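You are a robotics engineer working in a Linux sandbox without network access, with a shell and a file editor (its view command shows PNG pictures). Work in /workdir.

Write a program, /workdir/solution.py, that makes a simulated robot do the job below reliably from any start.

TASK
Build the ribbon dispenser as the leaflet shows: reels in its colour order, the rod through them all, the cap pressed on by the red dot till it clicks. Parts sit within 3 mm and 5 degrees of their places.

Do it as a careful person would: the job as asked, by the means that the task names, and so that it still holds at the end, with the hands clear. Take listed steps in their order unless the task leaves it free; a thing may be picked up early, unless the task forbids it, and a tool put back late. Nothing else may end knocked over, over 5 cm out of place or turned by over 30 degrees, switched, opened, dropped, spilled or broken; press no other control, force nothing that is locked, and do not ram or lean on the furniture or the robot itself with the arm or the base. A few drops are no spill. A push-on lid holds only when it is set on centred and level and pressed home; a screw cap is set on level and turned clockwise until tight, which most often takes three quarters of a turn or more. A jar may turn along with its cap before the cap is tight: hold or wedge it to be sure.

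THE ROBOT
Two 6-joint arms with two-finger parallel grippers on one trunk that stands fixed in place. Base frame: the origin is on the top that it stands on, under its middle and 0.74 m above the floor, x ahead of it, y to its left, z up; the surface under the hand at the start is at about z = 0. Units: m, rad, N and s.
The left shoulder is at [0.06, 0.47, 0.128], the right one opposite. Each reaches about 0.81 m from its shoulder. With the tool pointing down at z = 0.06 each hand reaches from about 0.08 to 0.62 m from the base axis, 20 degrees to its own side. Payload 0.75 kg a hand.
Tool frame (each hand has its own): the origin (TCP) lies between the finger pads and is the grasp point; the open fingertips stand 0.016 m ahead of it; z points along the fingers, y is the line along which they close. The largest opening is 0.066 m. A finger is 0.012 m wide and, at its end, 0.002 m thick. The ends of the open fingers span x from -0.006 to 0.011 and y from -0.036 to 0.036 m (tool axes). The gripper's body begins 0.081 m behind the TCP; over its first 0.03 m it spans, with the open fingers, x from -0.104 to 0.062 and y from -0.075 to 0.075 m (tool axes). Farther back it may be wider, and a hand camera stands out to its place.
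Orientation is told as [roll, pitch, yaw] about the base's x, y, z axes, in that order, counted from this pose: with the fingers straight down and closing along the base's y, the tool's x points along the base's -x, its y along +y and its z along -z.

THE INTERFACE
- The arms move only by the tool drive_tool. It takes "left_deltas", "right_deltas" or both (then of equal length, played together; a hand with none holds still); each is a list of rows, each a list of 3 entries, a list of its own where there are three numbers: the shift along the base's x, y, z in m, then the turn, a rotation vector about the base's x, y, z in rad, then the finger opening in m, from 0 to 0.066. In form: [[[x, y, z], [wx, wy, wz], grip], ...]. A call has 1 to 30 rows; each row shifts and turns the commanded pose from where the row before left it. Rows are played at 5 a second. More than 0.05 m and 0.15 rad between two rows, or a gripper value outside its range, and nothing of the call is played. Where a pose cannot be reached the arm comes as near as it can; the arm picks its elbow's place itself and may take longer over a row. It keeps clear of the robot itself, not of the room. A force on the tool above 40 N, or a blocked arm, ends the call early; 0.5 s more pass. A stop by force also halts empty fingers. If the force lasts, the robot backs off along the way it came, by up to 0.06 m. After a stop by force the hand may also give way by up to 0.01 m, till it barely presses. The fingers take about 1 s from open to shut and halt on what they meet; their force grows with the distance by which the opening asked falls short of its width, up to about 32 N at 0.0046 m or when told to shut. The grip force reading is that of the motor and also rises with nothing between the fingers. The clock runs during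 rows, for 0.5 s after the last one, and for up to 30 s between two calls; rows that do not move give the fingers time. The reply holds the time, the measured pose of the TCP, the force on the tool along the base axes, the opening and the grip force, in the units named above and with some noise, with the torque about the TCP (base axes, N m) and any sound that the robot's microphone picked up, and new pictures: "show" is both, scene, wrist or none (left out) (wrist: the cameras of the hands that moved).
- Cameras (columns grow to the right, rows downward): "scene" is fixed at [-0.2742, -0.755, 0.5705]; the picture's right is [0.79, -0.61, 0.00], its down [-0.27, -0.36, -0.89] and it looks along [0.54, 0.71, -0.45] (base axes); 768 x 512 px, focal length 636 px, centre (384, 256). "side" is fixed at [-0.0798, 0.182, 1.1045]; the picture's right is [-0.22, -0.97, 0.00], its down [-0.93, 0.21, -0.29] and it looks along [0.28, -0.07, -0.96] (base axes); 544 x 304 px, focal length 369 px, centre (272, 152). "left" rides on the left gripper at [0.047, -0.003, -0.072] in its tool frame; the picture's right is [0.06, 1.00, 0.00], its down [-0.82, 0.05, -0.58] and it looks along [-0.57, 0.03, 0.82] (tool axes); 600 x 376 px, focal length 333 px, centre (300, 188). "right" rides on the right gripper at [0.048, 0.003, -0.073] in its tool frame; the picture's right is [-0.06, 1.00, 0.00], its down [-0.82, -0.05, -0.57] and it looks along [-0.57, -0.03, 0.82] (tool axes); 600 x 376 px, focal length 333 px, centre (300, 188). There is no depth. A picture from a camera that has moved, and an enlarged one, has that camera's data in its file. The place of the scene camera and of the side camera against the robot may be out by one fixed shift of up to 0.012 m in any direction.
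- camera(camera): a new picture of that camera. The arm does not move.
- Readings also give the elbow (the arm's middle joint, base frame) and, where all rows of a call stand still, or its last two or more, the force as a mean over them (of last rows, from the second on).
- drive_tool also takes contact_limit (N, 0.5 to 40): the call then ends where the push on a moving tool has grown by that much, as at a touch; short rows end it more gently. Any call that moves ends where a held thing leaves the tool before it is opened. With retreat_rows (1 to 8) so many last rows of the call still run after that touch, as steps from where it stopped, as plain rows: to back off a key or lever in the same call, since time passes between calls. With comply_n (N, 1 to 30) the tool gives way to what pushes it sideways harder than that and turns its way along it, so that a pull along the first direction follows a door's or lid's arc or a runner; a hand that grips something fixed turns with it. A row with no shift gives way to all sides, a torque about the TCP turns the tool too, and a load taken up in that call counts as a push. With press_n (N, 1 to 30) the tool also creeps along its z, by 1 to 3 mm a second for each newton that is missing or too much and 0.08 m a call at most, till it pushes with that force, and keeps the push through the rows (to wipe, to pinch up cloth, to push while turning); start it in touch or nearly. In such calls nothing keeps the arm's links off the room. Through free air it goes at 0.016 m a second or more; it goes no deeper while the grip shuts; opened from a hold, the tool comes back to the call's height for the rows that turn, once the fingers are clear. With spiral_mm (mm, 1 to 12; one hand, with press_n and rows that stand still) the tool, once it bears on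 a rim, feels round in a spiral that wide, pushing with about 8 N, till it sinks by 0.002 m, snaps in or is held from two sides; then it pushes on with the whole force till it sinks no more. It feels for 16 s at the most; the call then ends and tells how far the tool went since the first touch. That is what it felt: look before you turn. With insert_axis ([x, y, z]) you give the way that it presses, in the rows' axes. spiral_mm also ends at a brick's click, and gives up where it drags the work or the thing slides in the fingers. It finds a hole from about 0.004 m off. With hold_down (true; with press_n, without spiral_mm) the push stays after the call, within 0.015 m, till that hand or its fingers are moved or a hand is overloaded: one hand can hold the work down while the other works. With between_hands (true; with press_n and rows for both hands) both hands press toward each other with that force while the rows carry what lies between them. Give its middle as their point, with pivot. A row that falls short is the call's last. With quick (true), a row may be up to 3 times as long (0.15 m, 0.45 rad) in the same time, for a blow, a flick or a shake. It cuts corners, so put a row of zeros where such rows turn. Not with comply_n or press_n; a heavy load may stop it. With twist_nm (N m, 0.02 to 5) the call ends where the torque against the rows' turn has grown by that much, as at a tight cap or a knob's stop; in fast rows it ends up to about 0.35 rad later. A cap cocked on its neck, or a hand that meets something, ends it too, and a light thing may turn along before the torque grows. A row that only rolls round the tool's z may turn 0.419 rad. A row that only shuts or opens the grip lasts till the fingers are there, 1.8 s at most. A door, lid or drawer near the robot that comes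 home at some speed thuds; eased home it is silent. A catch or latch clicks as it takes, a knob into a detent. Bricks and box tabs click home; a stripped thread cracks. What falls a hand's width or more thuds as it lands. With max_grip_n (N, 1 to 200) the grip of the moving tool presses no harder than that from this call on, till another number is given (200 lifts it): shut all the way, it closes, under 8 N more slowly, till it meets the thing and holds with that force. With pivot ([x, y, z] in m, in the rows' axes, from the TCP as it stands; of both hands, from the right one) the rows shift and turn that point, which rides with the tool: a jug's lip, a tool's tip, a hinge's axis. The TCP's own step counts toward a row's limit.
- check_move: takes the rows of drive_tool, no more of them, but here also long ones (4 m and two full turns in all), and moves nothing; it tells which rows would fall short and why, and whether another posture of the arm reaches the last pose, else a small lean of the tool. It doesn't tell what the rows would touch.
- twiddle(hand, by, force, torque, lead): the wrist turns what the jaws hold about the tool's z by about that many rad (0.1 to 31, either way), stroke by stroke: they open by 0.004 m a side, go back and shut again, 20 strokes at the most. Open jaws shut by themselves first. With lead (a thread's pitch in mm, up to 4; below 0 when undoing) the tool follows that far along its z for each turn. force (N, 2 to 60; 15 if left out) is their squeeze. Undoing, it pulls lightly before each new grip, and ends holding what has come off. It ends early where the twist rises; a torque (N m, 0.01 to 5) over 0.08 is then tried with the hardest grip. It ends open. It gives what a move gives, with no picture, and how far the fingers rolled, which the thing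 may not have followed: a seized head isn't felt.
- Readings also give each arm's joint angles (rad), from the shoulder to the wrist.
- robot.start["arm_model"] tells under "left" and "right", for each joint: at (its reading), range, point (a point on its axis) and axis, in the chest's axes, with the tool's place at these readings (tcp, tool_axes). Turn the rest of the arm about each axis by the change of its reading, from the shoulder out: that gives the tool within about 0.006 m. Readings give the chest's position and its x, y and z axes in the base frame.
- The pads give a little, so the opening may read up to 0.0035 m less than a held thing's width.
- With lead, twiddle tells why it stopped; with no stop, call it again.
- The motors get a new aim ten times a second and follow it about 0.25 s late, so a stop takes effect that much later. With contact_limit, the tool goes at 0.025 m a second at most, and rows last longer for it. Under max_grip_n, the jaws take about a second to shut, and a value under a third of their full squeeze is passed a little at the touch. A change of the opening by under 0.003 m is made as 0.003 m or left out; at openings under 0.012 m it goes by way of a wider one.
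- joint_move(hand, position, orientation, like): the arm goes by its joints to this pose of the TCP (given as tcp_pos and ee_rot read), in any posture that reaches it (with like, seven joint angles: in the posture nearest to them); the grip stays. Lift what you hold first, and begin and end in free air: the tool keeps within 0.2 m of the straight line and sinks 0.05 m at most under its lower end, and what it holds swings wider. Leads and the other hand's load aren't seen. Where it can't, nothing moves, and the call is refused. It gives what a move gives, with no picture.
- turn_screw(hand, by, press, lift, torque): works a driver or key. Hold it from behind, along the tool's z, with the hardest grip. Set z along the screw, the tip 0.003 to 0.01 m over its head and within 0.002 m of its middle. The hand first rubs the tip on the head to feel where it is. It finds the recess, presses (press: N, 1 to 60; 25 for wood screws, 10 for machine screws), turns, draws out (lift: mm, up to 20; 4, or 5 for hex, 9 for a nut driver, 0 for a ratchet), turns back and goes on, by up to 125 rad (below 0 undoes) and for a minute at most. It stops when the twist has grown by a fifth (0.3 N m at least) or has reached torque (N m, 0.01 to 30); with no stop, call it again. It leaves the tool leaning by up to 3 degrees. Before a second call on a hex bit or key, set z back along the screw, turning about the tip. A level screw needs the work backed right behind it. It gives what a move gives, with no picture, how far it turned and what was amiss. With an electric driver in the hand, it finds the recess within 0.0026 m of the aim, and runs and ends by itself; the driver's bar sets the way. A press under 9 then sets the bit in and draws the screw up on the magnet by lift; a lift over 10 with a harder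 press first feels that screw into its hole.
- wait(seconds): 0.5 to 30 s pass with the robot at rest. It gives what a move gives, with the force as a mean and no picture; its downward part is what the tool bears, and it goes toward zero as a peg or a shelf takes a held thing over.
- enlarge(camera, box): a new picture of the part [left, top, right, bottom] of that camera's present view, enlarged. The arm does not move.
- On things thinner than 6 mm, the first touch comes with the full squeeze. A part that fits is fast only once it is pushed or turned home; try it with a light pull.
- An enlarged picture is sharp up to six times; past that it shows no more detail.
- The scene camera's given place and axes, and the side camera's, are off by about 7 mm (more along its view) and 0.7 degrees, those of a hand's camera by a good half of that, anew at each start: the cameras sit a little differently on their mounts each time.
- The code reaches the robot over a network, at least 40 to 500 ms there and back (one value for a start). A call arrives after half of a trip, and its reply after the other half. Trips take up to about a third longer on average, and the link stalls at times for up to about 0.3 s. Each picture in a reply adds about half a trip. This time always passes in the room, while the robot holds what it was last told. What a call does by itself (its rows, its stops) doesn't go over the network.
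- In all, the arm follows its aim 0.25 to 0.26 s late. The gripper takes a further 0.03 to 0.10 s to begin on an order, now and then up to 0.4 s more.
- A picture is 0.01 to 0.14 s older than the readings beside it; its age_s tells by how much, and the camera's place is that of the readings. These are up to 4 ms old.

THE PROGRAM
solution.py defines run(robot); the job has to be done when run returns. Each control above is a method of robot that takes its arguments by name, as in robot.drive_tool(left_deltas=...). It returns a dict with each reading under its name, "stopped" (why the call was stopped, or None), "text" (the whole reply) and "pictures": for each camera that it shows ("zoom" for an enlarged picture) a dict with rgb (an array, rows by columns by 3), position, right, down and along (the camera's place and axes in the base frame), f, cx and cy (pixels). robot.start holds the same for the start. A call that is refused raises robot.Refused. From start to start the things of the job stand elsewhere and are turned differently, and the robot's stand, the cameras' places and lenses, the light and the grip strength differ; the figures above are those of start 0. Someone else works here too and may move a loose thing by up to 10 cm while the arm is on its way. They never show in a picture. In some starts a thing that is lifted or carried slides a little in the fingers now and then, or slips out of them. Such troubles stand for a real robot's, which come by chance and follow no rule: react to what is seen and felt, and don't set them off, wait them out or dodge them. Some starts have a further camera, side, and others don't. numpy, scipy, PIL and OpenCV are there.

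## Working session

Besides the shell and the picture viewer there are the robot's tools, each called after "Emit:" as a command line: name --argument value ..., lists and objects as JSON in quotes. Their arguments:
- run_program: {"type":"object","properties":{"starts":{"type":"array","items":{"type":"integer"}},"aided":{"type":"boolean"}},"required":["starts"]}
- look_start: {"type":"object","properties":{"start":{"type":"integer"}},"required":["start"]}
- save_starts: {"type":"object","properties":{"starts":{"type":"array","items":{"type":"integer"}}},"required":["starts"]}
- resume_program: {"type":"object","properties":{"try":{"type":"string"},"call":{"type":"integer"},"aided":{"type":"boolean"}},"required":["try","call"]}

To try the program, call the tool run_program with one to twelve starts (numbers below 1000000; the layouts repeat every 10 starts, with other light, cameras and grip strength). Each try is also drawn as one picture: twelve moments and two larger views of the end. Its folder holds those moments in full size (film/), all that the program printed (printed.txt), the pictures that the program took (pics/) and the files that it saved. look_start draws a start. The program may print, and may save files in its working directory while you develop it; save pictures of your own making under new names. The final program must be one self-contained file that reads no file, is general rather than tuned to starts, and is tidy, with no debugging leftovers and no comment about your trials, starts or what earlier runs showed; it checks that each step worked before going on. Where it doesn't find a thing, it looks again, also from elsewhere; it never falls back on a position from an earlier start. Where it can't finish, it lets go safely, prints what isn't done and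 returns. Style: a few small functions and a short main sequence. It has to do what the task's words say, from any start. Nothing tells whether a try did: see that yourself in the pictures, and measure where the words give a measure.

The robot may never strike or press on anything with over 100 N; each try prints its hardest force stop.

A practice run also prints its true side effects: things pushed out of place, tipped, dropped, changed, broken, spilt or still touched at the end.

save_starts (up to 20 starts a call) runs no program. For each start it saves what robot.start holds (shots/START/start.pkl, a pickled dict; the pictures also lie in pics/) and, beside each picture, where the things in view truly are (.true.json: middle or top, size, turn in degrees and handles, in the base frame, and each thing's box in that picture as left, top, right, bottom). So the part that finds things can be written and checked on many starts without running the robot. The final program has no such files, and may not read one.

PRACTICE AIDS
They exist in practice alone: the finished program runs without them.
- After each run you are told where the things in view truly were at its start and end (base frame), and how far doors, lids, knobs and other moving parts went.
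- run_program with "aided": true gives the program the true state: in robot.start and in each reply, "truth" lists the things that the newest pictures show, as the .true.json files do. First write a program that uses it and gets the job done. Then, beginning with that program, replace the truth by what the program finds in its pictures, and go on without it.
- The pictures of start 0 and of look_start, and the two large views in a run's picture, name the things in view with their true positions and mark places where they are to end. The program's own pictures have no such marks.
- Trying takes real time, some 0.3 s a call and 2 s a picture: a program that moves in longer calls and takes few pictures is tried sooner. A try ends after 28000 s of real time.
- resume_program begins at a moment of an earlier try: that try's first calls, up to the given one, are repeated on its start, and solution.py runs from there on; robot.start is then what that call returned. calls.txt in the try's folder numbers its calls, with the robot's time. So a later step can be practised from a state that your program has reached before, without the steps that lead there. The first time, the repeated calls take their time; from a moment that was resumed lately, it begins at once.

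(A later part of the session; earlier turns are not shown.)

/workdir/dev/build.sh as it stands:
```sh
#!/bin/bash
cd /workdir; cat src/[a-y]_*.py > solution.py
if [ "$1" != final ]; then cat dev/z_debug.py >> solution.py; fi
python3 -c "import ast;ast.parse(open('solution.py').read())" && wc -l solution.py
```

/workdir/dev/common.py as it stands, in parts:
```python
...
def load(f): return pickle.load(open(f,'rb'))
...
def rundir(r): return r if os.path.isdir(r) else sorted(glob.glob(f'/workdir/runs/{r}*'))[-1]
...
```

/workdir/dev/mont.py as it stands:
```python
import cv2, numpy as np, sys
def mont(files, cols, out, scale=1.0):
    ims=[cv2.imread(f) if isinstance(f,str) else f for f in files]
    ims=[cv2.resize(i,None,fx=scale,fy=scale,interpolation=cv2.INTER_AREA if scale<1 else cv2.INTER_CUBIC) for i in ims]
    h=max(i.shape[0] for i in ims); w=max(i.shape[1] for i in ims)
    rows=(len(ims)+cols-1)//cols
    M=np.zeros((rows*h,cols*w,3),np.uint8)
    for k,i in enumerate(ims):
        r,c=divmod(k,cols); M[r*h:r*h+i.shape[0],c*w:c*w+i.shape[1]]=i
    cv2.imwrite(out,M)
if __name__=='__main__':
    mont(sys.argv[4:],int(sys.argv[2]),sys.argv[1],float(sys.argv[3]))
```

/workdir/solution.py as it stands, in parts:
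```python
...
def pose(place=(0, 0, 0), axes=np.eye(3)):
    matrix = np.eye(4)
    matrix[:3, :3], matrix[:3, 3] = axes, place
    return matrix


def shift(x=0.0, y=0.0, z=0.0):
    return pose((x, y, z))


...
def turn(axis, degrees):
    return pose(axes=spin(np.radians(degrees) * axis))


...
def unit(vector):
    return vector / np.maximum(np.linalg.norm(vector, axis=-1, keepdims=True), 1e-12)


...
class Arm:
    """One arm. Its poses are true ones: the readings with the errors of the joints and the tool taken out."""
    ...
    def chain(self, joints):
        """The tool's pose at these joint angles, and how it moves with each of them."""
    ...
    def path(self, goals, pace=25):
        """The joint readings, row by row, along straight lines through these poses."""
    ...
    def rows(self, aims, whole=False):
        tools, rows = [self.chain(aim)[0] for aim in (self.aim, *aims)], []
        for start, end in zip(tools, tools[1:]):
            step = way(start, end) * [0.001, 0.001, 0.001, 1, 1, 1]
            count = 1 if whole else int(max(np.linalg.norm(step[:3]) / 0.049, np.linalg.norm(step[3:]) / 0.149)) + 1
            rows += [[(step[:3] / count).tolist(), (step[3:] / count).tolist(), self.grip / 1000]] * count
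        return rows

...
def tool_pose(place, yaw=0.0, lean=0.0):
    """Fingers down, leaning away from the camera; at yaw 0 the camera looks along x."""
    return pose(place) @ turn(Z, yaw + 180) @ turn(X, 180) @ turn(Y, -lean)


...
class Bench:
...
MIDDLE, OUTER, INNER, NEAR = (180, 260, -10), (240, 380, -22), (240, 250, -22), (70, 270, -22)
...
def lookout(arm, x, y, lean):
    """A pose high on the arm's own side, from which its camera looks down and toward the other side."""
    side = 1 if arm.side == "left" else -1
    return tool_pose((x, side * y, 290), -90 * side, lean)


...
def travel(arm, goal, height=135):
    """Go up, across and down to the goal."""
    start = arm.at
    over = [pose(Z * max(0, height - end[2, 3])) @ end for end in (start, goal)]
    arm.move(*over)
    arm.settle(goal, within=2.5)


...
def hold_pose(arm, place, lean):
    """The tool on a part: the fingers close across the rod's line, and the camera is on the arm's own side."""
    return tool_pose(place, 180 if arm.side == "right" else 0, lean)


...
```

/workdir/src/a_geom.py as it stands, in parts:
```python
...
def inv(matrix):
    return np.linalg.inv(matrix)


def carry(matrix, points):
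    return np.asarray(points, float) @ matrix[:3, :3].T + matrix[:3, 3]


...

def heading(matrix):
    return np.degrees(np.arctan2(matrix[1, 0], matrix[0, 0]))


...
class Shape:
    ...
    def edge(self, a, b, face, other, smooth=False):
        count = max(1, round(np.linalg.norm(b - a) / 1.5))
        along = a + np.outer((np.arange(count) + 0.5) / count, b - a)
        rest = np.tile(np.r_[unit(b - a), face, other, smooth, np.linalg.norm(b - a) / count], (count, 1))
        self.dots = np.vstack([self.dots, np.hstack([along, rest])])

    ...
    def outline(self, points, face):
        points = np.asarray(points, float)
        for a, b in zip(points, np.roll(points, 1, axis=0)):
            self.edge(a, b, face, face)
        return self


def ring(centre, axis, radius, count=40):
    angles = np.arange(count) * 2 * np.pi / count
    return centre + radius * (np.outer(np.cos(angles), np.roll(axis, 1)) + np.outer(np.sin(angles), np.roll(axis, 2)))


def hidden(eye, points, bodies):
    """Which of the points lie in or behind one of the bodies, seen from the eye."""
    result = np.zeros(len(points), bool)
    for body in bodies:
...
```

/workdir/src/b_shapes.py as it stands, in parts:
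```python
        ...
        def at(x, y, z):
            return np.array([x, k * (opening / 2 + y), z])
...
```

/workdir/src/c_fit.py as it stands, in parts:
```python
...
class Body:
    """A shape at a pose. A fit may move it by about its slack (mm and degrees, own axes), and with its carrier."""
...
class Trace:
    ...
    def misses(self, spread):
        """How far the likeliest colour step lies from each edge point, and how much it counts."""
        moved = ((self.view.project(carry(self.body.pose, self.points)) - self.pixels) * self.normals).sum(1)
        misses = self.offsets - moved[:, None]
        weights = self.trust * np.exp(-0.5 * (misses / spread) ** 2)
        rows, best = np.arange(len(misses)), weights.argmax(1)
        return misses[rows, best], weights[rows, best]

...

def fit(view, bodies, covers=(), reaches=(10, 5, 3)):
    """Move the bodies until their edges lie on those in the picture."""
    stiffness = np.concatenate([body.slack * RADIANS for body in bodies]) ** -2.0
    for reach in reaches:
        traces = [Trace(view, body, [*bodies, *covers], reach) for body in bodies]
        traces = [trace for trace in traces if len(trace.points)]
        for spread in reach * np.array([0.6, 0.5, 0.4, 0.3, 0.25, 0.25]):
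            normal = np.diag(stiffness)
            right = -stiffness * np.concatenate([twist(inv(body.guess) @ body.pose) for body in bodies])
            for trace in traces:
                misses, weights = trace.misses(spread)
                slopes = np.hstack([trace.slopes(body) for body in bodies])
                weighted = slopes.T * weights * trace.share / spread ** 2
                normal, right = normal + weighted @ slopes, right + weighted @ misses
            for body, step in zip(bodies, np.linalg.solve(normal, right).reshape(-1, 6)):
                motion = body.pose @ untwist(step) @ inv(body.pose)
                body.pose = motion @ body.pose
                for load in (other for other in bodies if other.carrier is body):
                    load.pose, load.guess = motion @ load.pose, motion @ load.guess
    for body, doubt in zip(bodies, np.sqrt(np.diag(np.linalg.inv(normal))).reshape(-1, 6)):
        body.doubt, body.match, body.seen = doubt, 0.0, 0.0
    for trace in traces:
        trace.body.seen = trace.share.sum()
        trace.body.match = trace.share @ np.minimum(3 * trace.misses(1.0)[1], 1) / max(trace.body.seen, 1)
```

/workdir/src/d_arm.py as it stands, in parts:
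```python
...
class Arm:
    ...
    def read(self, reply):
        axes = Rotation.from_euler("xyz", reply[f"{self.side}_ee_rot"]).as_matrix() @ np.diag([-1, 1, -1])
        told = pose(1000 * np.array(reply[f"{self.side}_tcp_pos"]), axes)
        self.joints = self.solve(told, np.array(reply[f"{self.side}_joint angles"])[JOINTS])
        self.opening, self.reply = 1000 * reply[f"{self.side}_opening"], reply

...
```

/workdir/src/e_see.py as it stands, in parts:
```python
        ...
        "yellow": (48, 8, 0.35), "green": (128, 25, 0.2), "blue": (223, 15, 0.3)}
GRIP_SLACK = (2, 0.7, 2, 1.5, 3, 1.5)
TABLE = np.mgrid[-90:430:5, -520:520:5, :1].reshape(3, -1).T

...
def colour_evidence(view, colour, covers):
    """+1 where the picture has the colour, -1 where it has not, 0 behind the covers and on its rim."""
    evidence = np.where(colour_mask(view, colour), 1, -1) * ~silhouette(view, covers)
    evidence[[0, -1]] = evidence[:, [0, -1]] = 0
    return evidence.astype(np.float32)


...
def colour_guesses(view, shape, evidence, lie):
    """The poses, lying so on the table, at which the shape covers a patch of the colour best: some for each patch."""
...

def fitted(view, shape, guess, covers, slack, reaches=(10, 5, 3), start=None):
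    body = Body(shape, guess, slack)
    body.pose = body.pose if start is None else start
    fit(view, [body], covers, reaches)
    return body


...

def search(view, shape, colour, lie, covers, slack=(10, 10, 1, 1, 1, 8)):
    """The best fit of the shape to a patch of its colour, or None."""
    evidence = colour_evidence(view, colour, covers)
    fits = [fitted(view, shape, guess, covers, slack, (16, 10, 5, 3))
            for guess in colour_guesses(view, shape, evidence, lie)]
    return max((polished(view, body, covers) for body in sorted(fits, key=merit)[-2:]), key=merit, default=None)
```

Emit:
run_program --starts '[26]' --aided true

```text
start 26: the program ran to its end; ended at 146 s after 402 calls; force stops 0; side effects: none; picture: runs/016_start26/film.png
truly, at the start (base frame, m): dispenser base middle [0.181, 0.062, 0.018], turned -87.0 degrees; dispenser cheek middle [0.186, -0.1, 0.043], turned -91.0 degrees; dispenser cheek middle [0.184, -0.16, 0.043], turned -91.0 degrees; red satin reel middle [0.188, 0.317, 0.038], turned -101.0 degrees; yellow satin reel middle [0.211, 0.435, 0.038], turned -101.0 degrees; green satin reel middle [0.177, 0.258, 0.038], turned -101.0 degrees; blue satin reel middle [0.2, 0.376, 0.038], turned -101.0 degrees; guide bar middle [0.183, -0.26, 0.024], turned -91.0 degrees; reel rod middle [0.01, 0.242, 0.024], turned 7.0 degrees; red rod cap middle [0.098, -0.172, 0.02], turned 127.0 degrees; orange overlock cone middle [0.53, 0.505, 0.051], turned -90.0 degrees; reel cradle middle [0.194, 0.347, 0.008], turned -101.0 degrees; teal overlock cone middle [0.55, 0.58, 0.051], turned -90.0 degrees; parts board middle [0.184, -0.195, 0.009], turned -91.0 degrees
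truly, at the end (base frame, m): dispenser base middle [0.181, 0.062, 0.018], turned -87.0 degrees; dispenser cheek middle [0.186, -0.1, 0.043], turned -91.0 degrees; dispenser cheek middle [0.184, -0.16, 0.043], turned -91.0 degrees; red satin reel middle [0.188, 0.317, 0.038], turned -101.0 degrees; yellow satin reel middle [0.211, 0.435, 0.038], turned -101.0 degrees; green satin reel middle [0.177, 0.258, 0.038], turned -101.0 degrees; blue satin reel middle [0.2, 0.376, 0.038], turned -101.0 degrees; guide bar middle [0.183, -0.26, 0.024], turned -91.0 degrees; reel rod middle [0.01, 0.242, 0.024], turned 7.0 degrees; red rod cap middle [0.098, -0.172, 0.02], turned 127.0 degrees; reel cradle middle [0.194, 0.347, 0.008], turned -101.0 degrees; rod rest middle [0.011, 0.237, 0.012], turned -83.0 degrees; orange overlock cone middle [0.53, 0.505, 0.051], turned -90.0 degrees; parts board middle [0.184, -0.195, 0.009], turned -91.0 degrees; teal overlock cone middle [0.55, 0.58, 0.051], turned -90.0 degrees
190 389 -61
  roll 0 [-24.0, -8.0, 0.0, 8.0]
  roll -10 [-12.0, -4.0, 4.0, 8.0]
  roll -20 [-4.0, 0.0, 8.0, 8.0]
  roll -30 [0.0, 4.0, 8.0, 12.0]
  roll -40 [4.0, 8.0, 12.0, 12.0]
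211 435 -101
  roll 0 [-16.0, -16.0, -20.0, -20.0]
  roll -10 [-4.0, -8.0, -8.0, -8.0]
  roll -20 [4.0, 0.0, 0.0, 0.0]
  roll -30 [4.0, 4.0, 4.0, 4.0]
  roll -40 [8.0, 8.0, 8.0, 8.0]
200 376 -101
  roll 0 [-20.0, -16.0, -12.0, -8.0]
  roll -10 [-8.0, -4.0, 0.0, 4.0]
  roll -20 [0.0, 4.0, 8.0, 8.0]
  roll -30 [12.0, 12.0, 12.0, 12.0]
  roll -40 [16.0, 16.0, 16.0, 16.0]
231 413 -90
  roll 0 [0.0, 0.0, 4.0, 4.0]
  roll -10 [8.0, 12.0, 16.0, 16.0]
  roll -20 [20.0, 20.0, 24.0, 24.0]
  roll -30 [28.0, 28.0, 28.0, 28.0]
  roll -40 [28.0, 28.0, 28.0, 28.0]
147 300 -75
  roll 0 [28.0, 28.0, 28.0, 28.0]
  roll -10 [28.0, 28.0, 28.0, 28.0]
  roll -20 [28.0, 28.0, 28.0, 28.0]
  roll -30 [28.0, 28.0, 28.0, 28.0]
  roll -40 [16.0, 28.0, 28.0, 28.0]
```

```bash
cd /workdir; cat > dev/p_reach.py <<'E'

def run(robot):
    bench = Bench(robot); arm = bench.left
    travel(arm, lookout(arm, *OUTER))
    def why(*goals):
        try: rows = arm.rows([arm.path(goals[:c + 1])[-1] for c in range(len(goals))], whole=True)
        except Trouble as e: return False
        return 'would fall short' not in robot.check_move(left_deltas=rows)['text']
    def margin(h, to):
        lo, hi = -24, 40
        for _ in range(5):
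            m = (lo + hi) / 2
            g = pose(m * to) @ h
            if why(g @ shift(z=-80), g): lo = m
            else: hi = m
        return lo
    for x, y, yaw in [(190, 389, -61), (211, 435, -101), (200, 376, -101)]:
        p = shift(x, y, 38) @ turn(Z, yaw); print(x, y, yaw)
        to = unit(np.array([60 - x, 470 - y, 0.]))
        arm.grip = 38
        for side in (90, -90):
            print('  flat', side, [margin(p @ turn(X, roll) @ tool_pose((0, 0, 28), side, 0), to) for roll in (0, -20, -35, -50)])
        for arm.grip in (66, 60):
            print('  round', arm.grip, [margin(p @ turn(X, -28) @ hold_pose(arm, (0, 0, 10), lean), to) for lean in (20, 5, -10)])
E
dev/build.sh; cat dev/p_reach.py >> solution.py; cd dev; cat > t_err.py <<'E'
from common import *
import json
class R: pass
for s in range(20,30):
    d=rundir(f'014_start{s}'); M=load(d+'/moves.pkl')
    r=R(); r.start=load(f'/workdir/shots/{s-20}/start.pkl'); A=Arm(r,'left')
    T={}
    for f in glob.glob(f'/workdir/shots/{s-20}/pics/*.true.json'):
        for t in json.load(open(f))['things']: T[t['name']]=1e3*np.array(t['centre'])
    out=[]
    for i,m in enumerate(M):
        if m['side']=='left' and m['kw'].get('pace')==8 and not m['kw'].get('free',True):
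            p=A.chain(m['q0'])[0][:3,3]
            n=min(T,key=lambda k:np.linalg.norm(T[k]+3*Z-p) if 'satin' in k else 1e9); e=p-T[n]-3*Z
            if np.linalg.norm(e)<40: out.append(f"{n[:3]}{e.round()}")
    print(s,*out)
E
python3 t_err.py
```

```text
1027 solution.py
20 blu[ 0.  3. -2.] gre[-0.  2. -3.]
21 blu[-2. -4.  1.] gre[-5. -7. -1.] yel[-2. -2.  2.] red[-4. -5. -0.]
22 blu[-3. -6.  2.] gre[-5. -6. -0.] yel[-2. -5.  1.] red[-4. -7.  3.]
23
24 blu[ 0.  0. -3.] gre[-0. -1. -2.] yel[ 0. -0. -1.] red[-1. -0. -1.]
25 blu[  9. -15.   2.]
26
27
28 blu[ 0. -3. -0.] gre[ 2.  2. -0.] yel[-1. -3. -0.] red[ 1. -0.  1.]
29 blu[-4.  2. -3.]
```

Emit:
run_program --starts '[36]' --aided true

```text
start 36: the program ran to its end; ended at 25 s after 192 calls; force stops 0; side effects: none; picture: runs/017_start36/film.png
truly, at the start (base frame, m): dispenser base middle [0.181, 0.062, 0.018], turned -87.0 degrees; dispenser cheek middle [0.186, -0.1, 0.043], turned -91.0 degrees; dispenser cheek middle [0.184, -0.16, 0.043], turned -91.0 degrees; red satin reel middle [0.188, 0.317, 0.038], turned -101.0 degrees; yellow satin reel middle [0.211, 0.435, 0.038], turned -101.0 degrees; green satin reel middle [0.177, 0.258, 0.038], turned -101.0 degrees; blue satin reel middle [0.2, 0.376, 0.038], turned -101.0 degrees; guide bar middle [0.183, -0.26, 0.024], turned -91.0 degrees; reel rod middle [0.01, 0.242, 0.024], turned 7.0 degrees; red rod cap middle [0.098, -0.172, 0.02], turned 127.0 degrees; reel cradle middle [0.194, 0.347, 0.008], turned -101.0 degrees; orange overlock cone middle [0.53, 0.505, 0.051], turned -90.0 degrees; teal overlock cone middle [0.55, 0.58, 0.051], turned -90.0 degrees; parts board middle [0.184, -0.195, 0.009], turned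 -91.0 degrees; leaflet middle [0.433, 0.012, 0.133], turned -108.0 degrees
truly, at the end (base frame, m): dispenser base middle [0.181, 0.062, 0.018], turned -87.0 degrees; dispenser cheek middle [0.186, -0.1, 0.043], turned -91.0 degrees; dispenser cheek middle [0.184, -0.16, 0.043], turned -91.0 degrees; red satin reel middle [0.188, 0.317, 0.038], turned -101.0 degrees; yellow satin reel middle [0.211, 0.435, 0.038], turned -101.0 degrees; green satin reel middle [0.177, 0.258, 0.038], turned -101.0 degrees; blue satin reel middle [0.2, 0.376, 0.038], turned -101.0 degrees; guide bar middle [0.183, -0.26, 0.024], turned -91.0 degrees; reel rod middle [0.01, 0.242, 0.024], turned 7.0 degrees; red rod cap middle [0.098, -0.172, 0.02], turned 127.0 degrees; reel cradle middle [0.194, 0.347, 0.008], turned -101.0 degrees; rod rest middle [0.011, 0.237, 0.012], turned -83.0 degrees; orange overlock cone middle [0.53, 0.505, 0.051], turned -90.0 degrees; parts board middle [0.184, -0.195, 0.009], turned -91.0 degrees; teal overlock cone middle [0.55, 0.58, 0.051], turned -90.0 degrees
190 389 -61
  flat 90 [-8.0, 2.0, 8.0, 12.0]
  flat -90 [-12.0, 0.0, 10.0, 12.0]
  round 66 [2.0, 8.0, 12.0]
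  round 60 [2.0, 8.0, 12.0]
211 435 -101
  flat 90 [28.0, 38.0, 38.0, 38.0]
  flat -90 [-24, -24, -24, -24]
  round 66 [6.0, 8.0, 6.0]
  round 60 [6.0, 8.0, 6.0]
200 376 -101
  flat 90 [28.0, 38.0, 38.0, 38.0]
  flat -90 [30.0, 38.0, 38.0, 38.0]
  round 66 [12.0, 14.0, 12.0]
  round 60 [12.0, 14.0, 12.0]
```

```bash
cd /workdir; cp -r src src_v14; python3 - <<'E'
def sub(f,a,b,n=1):
    s=open(f).read(); assert a in s,(f,a); open(f,'w').write(s.replace(a,b,n))
# --- shapes: merging
sub('src/a_geom.py','''            self.edge(a, b, face, face)
        return self
''','''            self.edge(a, b, face, face)
        return self

    def add(self, other, at):
        axes = at[:3, :3].T
        for planes in other.solids:
            self.solids.append(np.c_[planes[:, :3] @ axes, planes[:, 3] - planes[:, :3] @ axes @ at[:3, 3]])
        self.corners += [carry(at, corners) for corners in other.corners]
        directions = other.dots[:, 3:12] @ np.kron(np.eye(3), axes)
        self.dots = np.vstack([self.dots, np.c_[carry(at, other.dots[:, :3]), directions, other.dots[:, 12:]]])
        return self
''')
sub('src/a_geom.py','''def heading(matrix):''','''def around(at, xs=(0,), ys=(0,), zs=(0,), pitches=(0,), frame=None):
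    """The pose, and a grid of poses round it along the axes of the frame (its own, if none is given)."""
    frame = at if frame is None else frame
    return [at] + [frame @ shift(x, y, z) @ turn(Y, pitch) @ inv(frame) @ at
                   for x, y, z, pitch in itertools.product(xs, ys, zs, pitches)]


def heading(matrix):''')
# --- fit: several views
sub('src/c_fit.py','''def fit(view, bodies, covers=(), reaches=(10, 5, 3)):
    """Move the bodies until their edges lie on those in the picture."""''','''def fit(views, bodies, covers, reaches=(10, 5, 3)):
    """Move the bodies until their edges lie on those in the pictures."""''')
sub('src/c_fit.py','for body in bodies]\n        traces = [trace','for view in views for body in bodies]\n        traces = [trace')
s=open('src/c_fit.py').read()
s=s[:s.index('        body.doubt, body.match, body.seen = doubt, 0.0, 0.0')]+'''        own = [trace for trace in traces if trace.body is body]
        body.doubt, body.seen = doubt, sum(trace.share.sum() for trace in own)
        body.match = sum(trace.share @ np.minimum(3 * trace.misses(1.0)[1], 1) for trace in own) / max(body.seen, 1)


def fitted(views, shape, guess, covers, slack, reaches=(10, 5, 3)):
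    body = Body(shape, guess, slack)
    fit(views, [body], covers, reaches)
    return body


def merit(body):
    return body.match * body.seen ** 0.25


def best_fit(views, shape, guesses, covers, slack, good=0.9):
    """Fit from the first guess and, unless that fits well, from the others: one of those must do clearly better."""
    body = fitted(views, shape, guesses[0], covers, slack)
    if body.match > good:
        return body
    rival = max((fitted(views, shape, guess, covers, slack) for guess in guesses[1:]), key=merit)
    return rival if merit(rival) > 1.05 * merit(body) and rival.match > body.match else body
'''
open('src/c_fit.py','w').write(s)
s=open('src/e_see.py').read()
s=s[:s.index('def fitted(')]+'''def search(view, shape, colour, lie, covers, slack=(10, 10, 1, 1, 1, 8)):
    """The best fit of the shape to a patch of its colour, or None."""
    fits = [fitted([view], shape, guess, covers, slack, (16, 10, 5, 3))
            for guess in colour_guesses(view, shape, colour_evidence(view, colour, covers), lie)]
    steps = (-12, -6, 0, 6, 12)
    return max((best_fit([view], shape, around(body.pose, steps, steps), covers, slack, good=0.95)
                for body in sorted(fits, key=merit)[-2:]), key=merit, default=None)
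'''
s=s.replace('GRIP_SLACK = (2, 0.7, 2, 1.5, 3, 1.5)\n','')
open('src/e_see.py','w').write(s)
E
cat dev/t_search.py; grep -n "#9\|#10\|#11" runs/014_start26/printed.txt | cut -c1-150; grep -h "out of reach\|fell short\|fall short" runs/0*/printed.txt | sort | uniq -c | head
```

```text
from cal_fing import *
import time
ims=[]
K={'right':[('base',BASE,'pale',0),('cheek',CHEEK,'pale',49),('cheek',CHEEK,'pale',49),('board',BOARD,'dark',0),('cap',CAP,'red',20)],
   'left':[('base',BASE,'pale',0),('red',REEL,'red',38),('yellow',REEL,'yellow',38),('green',REEL,'green',38),('blue',REEL,'blue',38),('cradle',CRADLE,'dark',0),('rest',ROD_REST,'dark',0)]}
for s in(2,5,8):
  for h in('right','left'):
    for n in range(3):
        d=load(f'/workdir/runs/005_start{s}/{h}_sv{n}.pkl'); R=toolpose(d['read'],h); v=View(d['pic'],R@nom[h]); cov=[Body(finger_cover(66),R)]; found=[]; txt=[]
        t0=time.time()
        for name,shape,col,z in K[h]:
            b=search(v,shape,col,shift(z=z),cov+found)
            if b is not None:
                txt.append(f'{name} {b.match:.2f}/{b.seen:.0f}')
                if b.match>0.6: found.append(b)
        print(s,h,n,txt,round(time.time()-t0,1)); ims.append(overlay(v,found,cov,1,f'{s} {h} {n}'))
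mont(ims,3,'m1.png')
9:[c26 t62] #9 cheek ['CHEEK 0.86/72 [-3.9 -1.3  0.2 -0.6 -0.2 -0. ]']
10:[c26 t62] #10 cheek ['CHEEK 0.89/35 [30.1 11.1 -0.5  0.1  0.6 18.1]']
12:[c31 t72] #11 pick cheek ['CHEEK 0.82/178 [ 2.6  0.5  0.  -0.6  0.2 -0.5]']
      1 Not done: a move was cut short: out of reach
      1 Not done: the blue reel is out of reach
      1 Not done: the yellow reel is out of reach
      1 SHORT ['left hand out of reach, approached as far as the arm can: row 3 (row 3: the arm is stretched; short by 0.008 m and 0.0 rad)'] None
      1 SHORT ['left hand out of reach, approached as far as the arm can: row 6 (row 6: joint 5 at its end (1 is at the shoulder); short by 0.015 m and 0.087 rad)'] None
      1 SHORT ['left hand out of reach, approached as far as the arm can: row 6 (row 6: the arm is stretched; short by 0.008 m and 0.052 rad)'] None
      1 SHORT ['right hand out of reach, approached as far as the arm can: row 3 (row 3: the arm is stretched; short by 0.006 m and 0.105 rad)'] None
      1 [c177 t342]   << drive_tool {'left hand out of reach, approached as far as the arm can': "row 5 (row 5: the arm would meet the robot's body; short by 0.009 m and 0.0 rad)"}
      1 left hand would fall short: row 2 (row 2: the arm would meet the robot's body; short by 0.028 m and 0.0 rad; no clear posture reaches the last pose from here; it does with the tool turned by [0.157, 0.489, -0.122] rad about the base axes)
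      1 left hand would fall short: row 2 (row 2: the arm would meet the robot's body; short by 0.039 m and 0.0 rad; no clear posture reaches the last pose from here; it does with the tool turned by [0.087, 0.489, -0.192] rad about the base axes)
```

```bash
cd /workdir; ls; ls src dev; wc -l src/*.py; cat src/a_geom.py src/b_shapes.py
```

```text
dev
pics
runs
shots
solution.py
src
src_v14
start0
dev:
an_arm.py
an_arm2.py
an_arm3.py
an_arm4.py
an_arm5.py
an_band.py
arm.pkl
band.pkl
build.sh
cal_base.py
cal_fing.py
cal_parts.py
col1.py
common.py
exlib.py
m1.png
m2.png
mont.py
p_reach.py
pk.py
show.py
t_cap.py
t_err.py
t_hand.py
t_lay.py
t_reach.py
t_rod.py
t_search.py
t_shaft.py
t_slip.py
z_debug.py

src:
a_geom.py
b_shapes.py
c_fit.py
d_arm.py
e_see.py
f_bench.py
g_job.py
  144 src/a_geom.py
   97 src/b_shapes.py
  134 src/c_fit.py
  129 src/d_arm.py
   72 src/e_see.py
   90 src/f_bench.py
  311 src/g_job.py
  977 total
import itertools

import cv2
import numpy as np
from scipy.spatial import ConvexHull
from scipy.spatial.transform import Rotation

X, Y, Z = np.eye(3)
RADIANS = np.r_[1, 1, 1, np.radians([1, 1, 1])]


# ---------------------------------------------------------------- poses (4 x 4, millimetres)

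def pose(place=(0, 0, 0), axes=np.eye(3)):
    matrix = np.eye(4)
    matrix[:3, :3], matrix[:3, 3] = axes, place
    return matrix


def shift(x=0.0, y=0.0, z=0.0):
    return pose((x, y, z))


def spin(vector):
    return cv2.Rodrigues(np.asarray(vector, float))[0]


def turn(axis, degrees):
    return pose(axes=spin(np.radians(degrees) * axis))


def inv(matrix):
    return np.linalg.inv(matrix)


def carry(matrix, points):
    return np.asarray(points, float) @ matrix[:3, :3].T + matrix[:3, 3]


def unit(vector):
    return vector / np.maximum(np.linalg.norm(vector, axis=-1, keepdims=True), 1e-12)


def twist(matrix):
    """A pose as a shift and a rotation vector."""
    return np.r_[matrix[:3, 3], Rotation.from_matrix(matrix[:3, :3]).as_rotvec()]


def untwist(step):
    return pose(step[:3], spin(step[3:]))


def way(start, end):
    """The shift and the rotation vector, both along the robot's axes, that lead from one pose to another."""
    return np.r_[end[:3, 3] - start[:3, 3], Rotation.from_matrix(end[:3, :3] @ start[:3, :3].T).as_rotvec()]


def moved(start, step):
    return pose(start[:3, 3] + step[:3], spin(step[3:]) @ start[:3, :3])


def gap(a, b):
    """The distance and the angle in degrees between two poses."""
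    step = twist(inv(a) @ b)
    return np.linalg.norm(step[:3]), np.degrees(np.linalg.norm(step[3:]))


def around(at, xs=(0,), ys=(0,), zs=(0,), pitches=(0,), frame=None):
    """The pose, and a grid of poses round it along the axes of the frame (its own, if none is given)."""
    frame = at if frame is None else frame
    return [at] + [frame @ shift(x, y, z) @ turn(Y, pitch) @ inv(frame) @ at
                   for x, y, z, pitch in itertools.product(xs, ys, zs, pitches)]


def heading(matrix):
    return np.degrees(np.arctan2(matrix[1, 0], matrix[0, 0]))


# ---------------------------------------------------------------- shapes

class Shape:
    """Convex solids, which hide what is behind them, and points along the edges that pictures show."""

    def __init__(self):
        self.solids, self.corners, self.dots = [], [], np.zeros((0, 14))

    def edge(self, a, b, face, other, smooth=False):
        count = max(1, round(np.linalg.norm(b - a) / 1.5))
        along = a + np.outer((np.arange(count) + 0.5) / count, b - a)
        rest = np.tile(np.r_[unit(b - a), face, other, smooth, np.linalg.norm(b - a) / count], (count, 1))
        self.dots = np.vstack([self.dots, np.hstack([along, rest])])

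    def solid(self, points, edges=True, standing=False):
        hull = ConvexHull(points)
        self.solids.append(np.unique(hull.equations.round(6), axis=0))
        self.corners.append(hull.points[hull.vertices])
        for i, j in itertools.product(range(len(hull.simplices)), range(3)):
            face, other = hull.equations[[i, hull.neighbors[i, j]], :3]
            on_ground = standing and min(face[2], other[2]) < -0.99
            if edges and i < hull.neighbors[i, j] and face @ other < 0.9999 and not on_ground:
                self.edge(*hull.points[np.delete(hull.simplices[i], j)], face, other, face @ other > 0.85)
        return self

    def box(self, xs, ys, zs, standing=True, edges=True):
        return self.solid(np.array(list(itertools.product(xs, ys, zs)), float), edges, standing)

    def lathe(self, centre, axis, profile, standing=False):
        return self.solid(np.vstack([ring(np.add(centre, at * axis), axis, r) for at, r in profile]), True, standing)

    def outline(self, points, face):
        points = np.asarray(points, float)
        for a, b in zip(points, np.roll(points, 1, axis=0)):
            self.edge(a, b, face, face)
        return self

    def add(self, other, at):
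        axes = at[:3, :3].T
        for planes in other.solids:
            self.solids.append(np.c_[planes[:, :3] @ axes, planes[:, 3] - planes[:, :3] @ axes @ at[:3, 3]])
        self.corners += [carry(at, corners) for corners in other.corners]
        directions = other.dots[:, 3:12] @ np.kron(np.eye(3), axes)
        self.dots = np.vstack([self.dots, np.c_[carry(at, other.dots[:, :3]), directions, other.dots[:, 12:]]])
        return self


def ring(centre, axis, radius, count=40):
    angles = np.arange(count) * 2 * np.pi / count
    return centre + radius * (np.outer(np.cos(angles), np.roll(axis, 1)) + np.outer(np.sin(angles), np.roll(axis, 2)))


def hidden(eye, points, bodies):
    """Which of the points lie in or behind one of the bodies, seen from the eye."""
    result = np.zeros(len(points), bool)
    for body in bodies:
        back = inv(body.pose)
        start, ends = carry(back, eye), carry(back, points)
        for planes in body.shape.solids:
            a = planes[:, :3] @ start + planes[:, 3] + 0.05
            b = ends @ planes[:, :3].T + planes[:, 3] + 0.05
            cross = a / np.where(np.abs(a - b) < 1e-9, 1e-9, a - b)
            enter = np.where(a > b, cross, 0).max(axis=1)
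            leave = np.where(a <= b, cross, 1).min(axis=1)
            result |= np.maximum(enter, 0) < np.minimum(leave, 1)
    return result


# ---------------------------------------------------------------- the kit (x runs along the rod, toward the red dot)

def base_shape():
    shape = Shape().box((-100, 100), (-50, 50), (0, 18)).outline(ring(np.array([89, -35, 18]), Z, 6.35), Z)
    for k in (-1, 1):
        shape.box((-73.35, 73.35), (10 + k * 17.1, 10 + k * 23.9), (18, 25.7))
        shape.outline([(k * x, 10 + y, 18) for x, y in [(73.7, -20.3), (86.3, -20.3), (86.3, 20.3), (73.7, 20.3)]], Z)
        shape.lathe((k * 65, -39, 18), Z, [(0, 7), (3, 7)], standing=True)
        shape.lathe((k * 65, -39, 18), Z, [(3, 2.95), (14.7, 2.95), (17, 1.85)], standing=True)
    for x in (-39.85, 0, 39.85):
        shape.box((x - 5.55, x + 5.55), (-6.8, 26.8), (18, 28.5))
    return shape


def cheek_shape():
    """The origin is the middle of the hole."""
    arch = [(27.9 * np.cos(a), 27.9 * np.sin(a)) for a in np.linspace(0, np.pi, 13)] + [(-27.9, -31), (27.9, -31)]
    shape = Shape().solid(np.array([(x, y, z) for y, z in arch for x in (-5.95, 5.95)]))
    shape.box((-5.95, 5.95), (-20, 20), (-41, -31), standing=False)
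    shape.dots = shape.dots[(np.abs(shape.dots[:, 2] + 31) > 0.1) | (np.abs(shape.dots[:, 1]) > 20.1)]
    return shape.outline(ring(5.95 * X, X, 5), X).outline(ring(-5.95 * X, X, 5), -X)


def reel_shape():
    shape = Shape().lathe((0, 0, 0), X, [(-10.5, 26.2), (10.5, 26.2)])
    for k in (-1, 1):
        shape.lathe((0, 0, 0), X, [(k * 12, 28), (k * 10.5, 28)])
        shape.outline(ring(k * 12 * X, X, 7.55), k * X).outline(ring(k * 12 * X, X, 15), k * X)
    return shape


def rod_shape():
    """The origin is where the shaft leaves the knob."""
    shape = Shape().lathe((0, 0, 0), X, [(0, 3.95), (185, 3.95), (187, 2.2)])
    return shape.lathe((0, 0, 0), X, [(-26, 7), (-22, 11), (-3, 11), (0, 9)])


def cap_shape():
    return Shape().lathe((0, 0, 0), X, [(-12.5, 11), (8.5, 11), (12.5, 7)]).outline(ring(-12.5 * X, X, 4.5), -X)


def bar_shape():
    shape = Shape().box((-78, 78), (-9, 9), (-6, 6), standing=False)
    for x, k in itertools.product((-65, 65), (-1, 1)):
        shape.outline(ring(np.array([x, 0, 6 * k]), Z, 3.5), k * Z)
    return shape


def board_shape():
    shape = Shape().box((-125, -5), (-40, 40), (0, 18)).box((-5, 125), (-40, 40), (0, 7.8))
    return shape.box((15, 24.5), (-40, 40), (7.8, 18)).box((105.5, 115), (-40, 40), (7.8, 18))


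def cradle_shape():
    shape = Shape().box((-125, 125), (-32, 32), (0, 6.5))
    return shape.box((-125, 125), (-23.9, -17.3), (6.5, 15.7)).box((-125, 125), (17.3, 23.9), (6.5, 15.7))


def rod_rest_shape():
    shape = Shape().box((-80, 80), (-20, 20), (0, 6.5))
    for x, k in itertools.product((-55, 55), (-1, 1)):
        shape.box((x - 5, x + 5), (k * 4.8, k * 20), (6.5, 24))
    return shape.box((-60, -50), (-5, 5), (6, 20), edges=False).box((50, 60), (-5, 5), (6, 20), edges=False)


def cap_rest_shape():
    shape = Shape().box((-20, 20), (-20, 20), (0, 8))
    return shape.box((-20, 20), (-14, -8), (8, 12.5)).box((-20, 20), (8, 14), (8, 12.5))


def finger_shape(opening):
    """Both fingers in the tool's frame, as the hand's own camera sees them."""
    shape = Shape()
    for k in (-1, 1):
        def at(x, y, z):
            return np.array([x, k * (opening / 2 + y), z])
        for a, b in [(at(7.4, 0, 16), at(-2.4, 0, 16)), (at(-2.4, 0, 16), at(-20.7, 5.1, -34.2)),
                     (at(7.4, 1.85, 16), at(13.5, 15.2, -14.1))]:
            shape.edge(a, b, -Z, -Z)
    return shape


def finger_cover(opening):
    """The fingers with a margin round them: no edge is looked for behind this."""
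    shape = Shape()
    for k in (-1, 1):
        wedge = [(x, y, 17) for x in (-3.5, 8.5) for y in (-1, 3)] + [(x, y, -35) for x in (-22, 19) for y in (4, 26)]
        knuckle = list(itertools.product((-30, 30), (4.5, 70), (-38, -60)))
        for points in (wedge, knuckle):
            shape.solid(np.array(points) * [1, k, 1] + k * opening / 2 * Y, edges=False)
    return shape


BASE, CHEEK, REEL, ROD, CAP, BAR = base_shape(), cheek_shape(), reel_shape(), rod_shape(), cap_shape(), bar_shape()
BOARD, CRADLE, ROD_REST, CAP_REST = board_shape(), cradle_shape(), rod_rest_shape(), cap_rest_shape()
```

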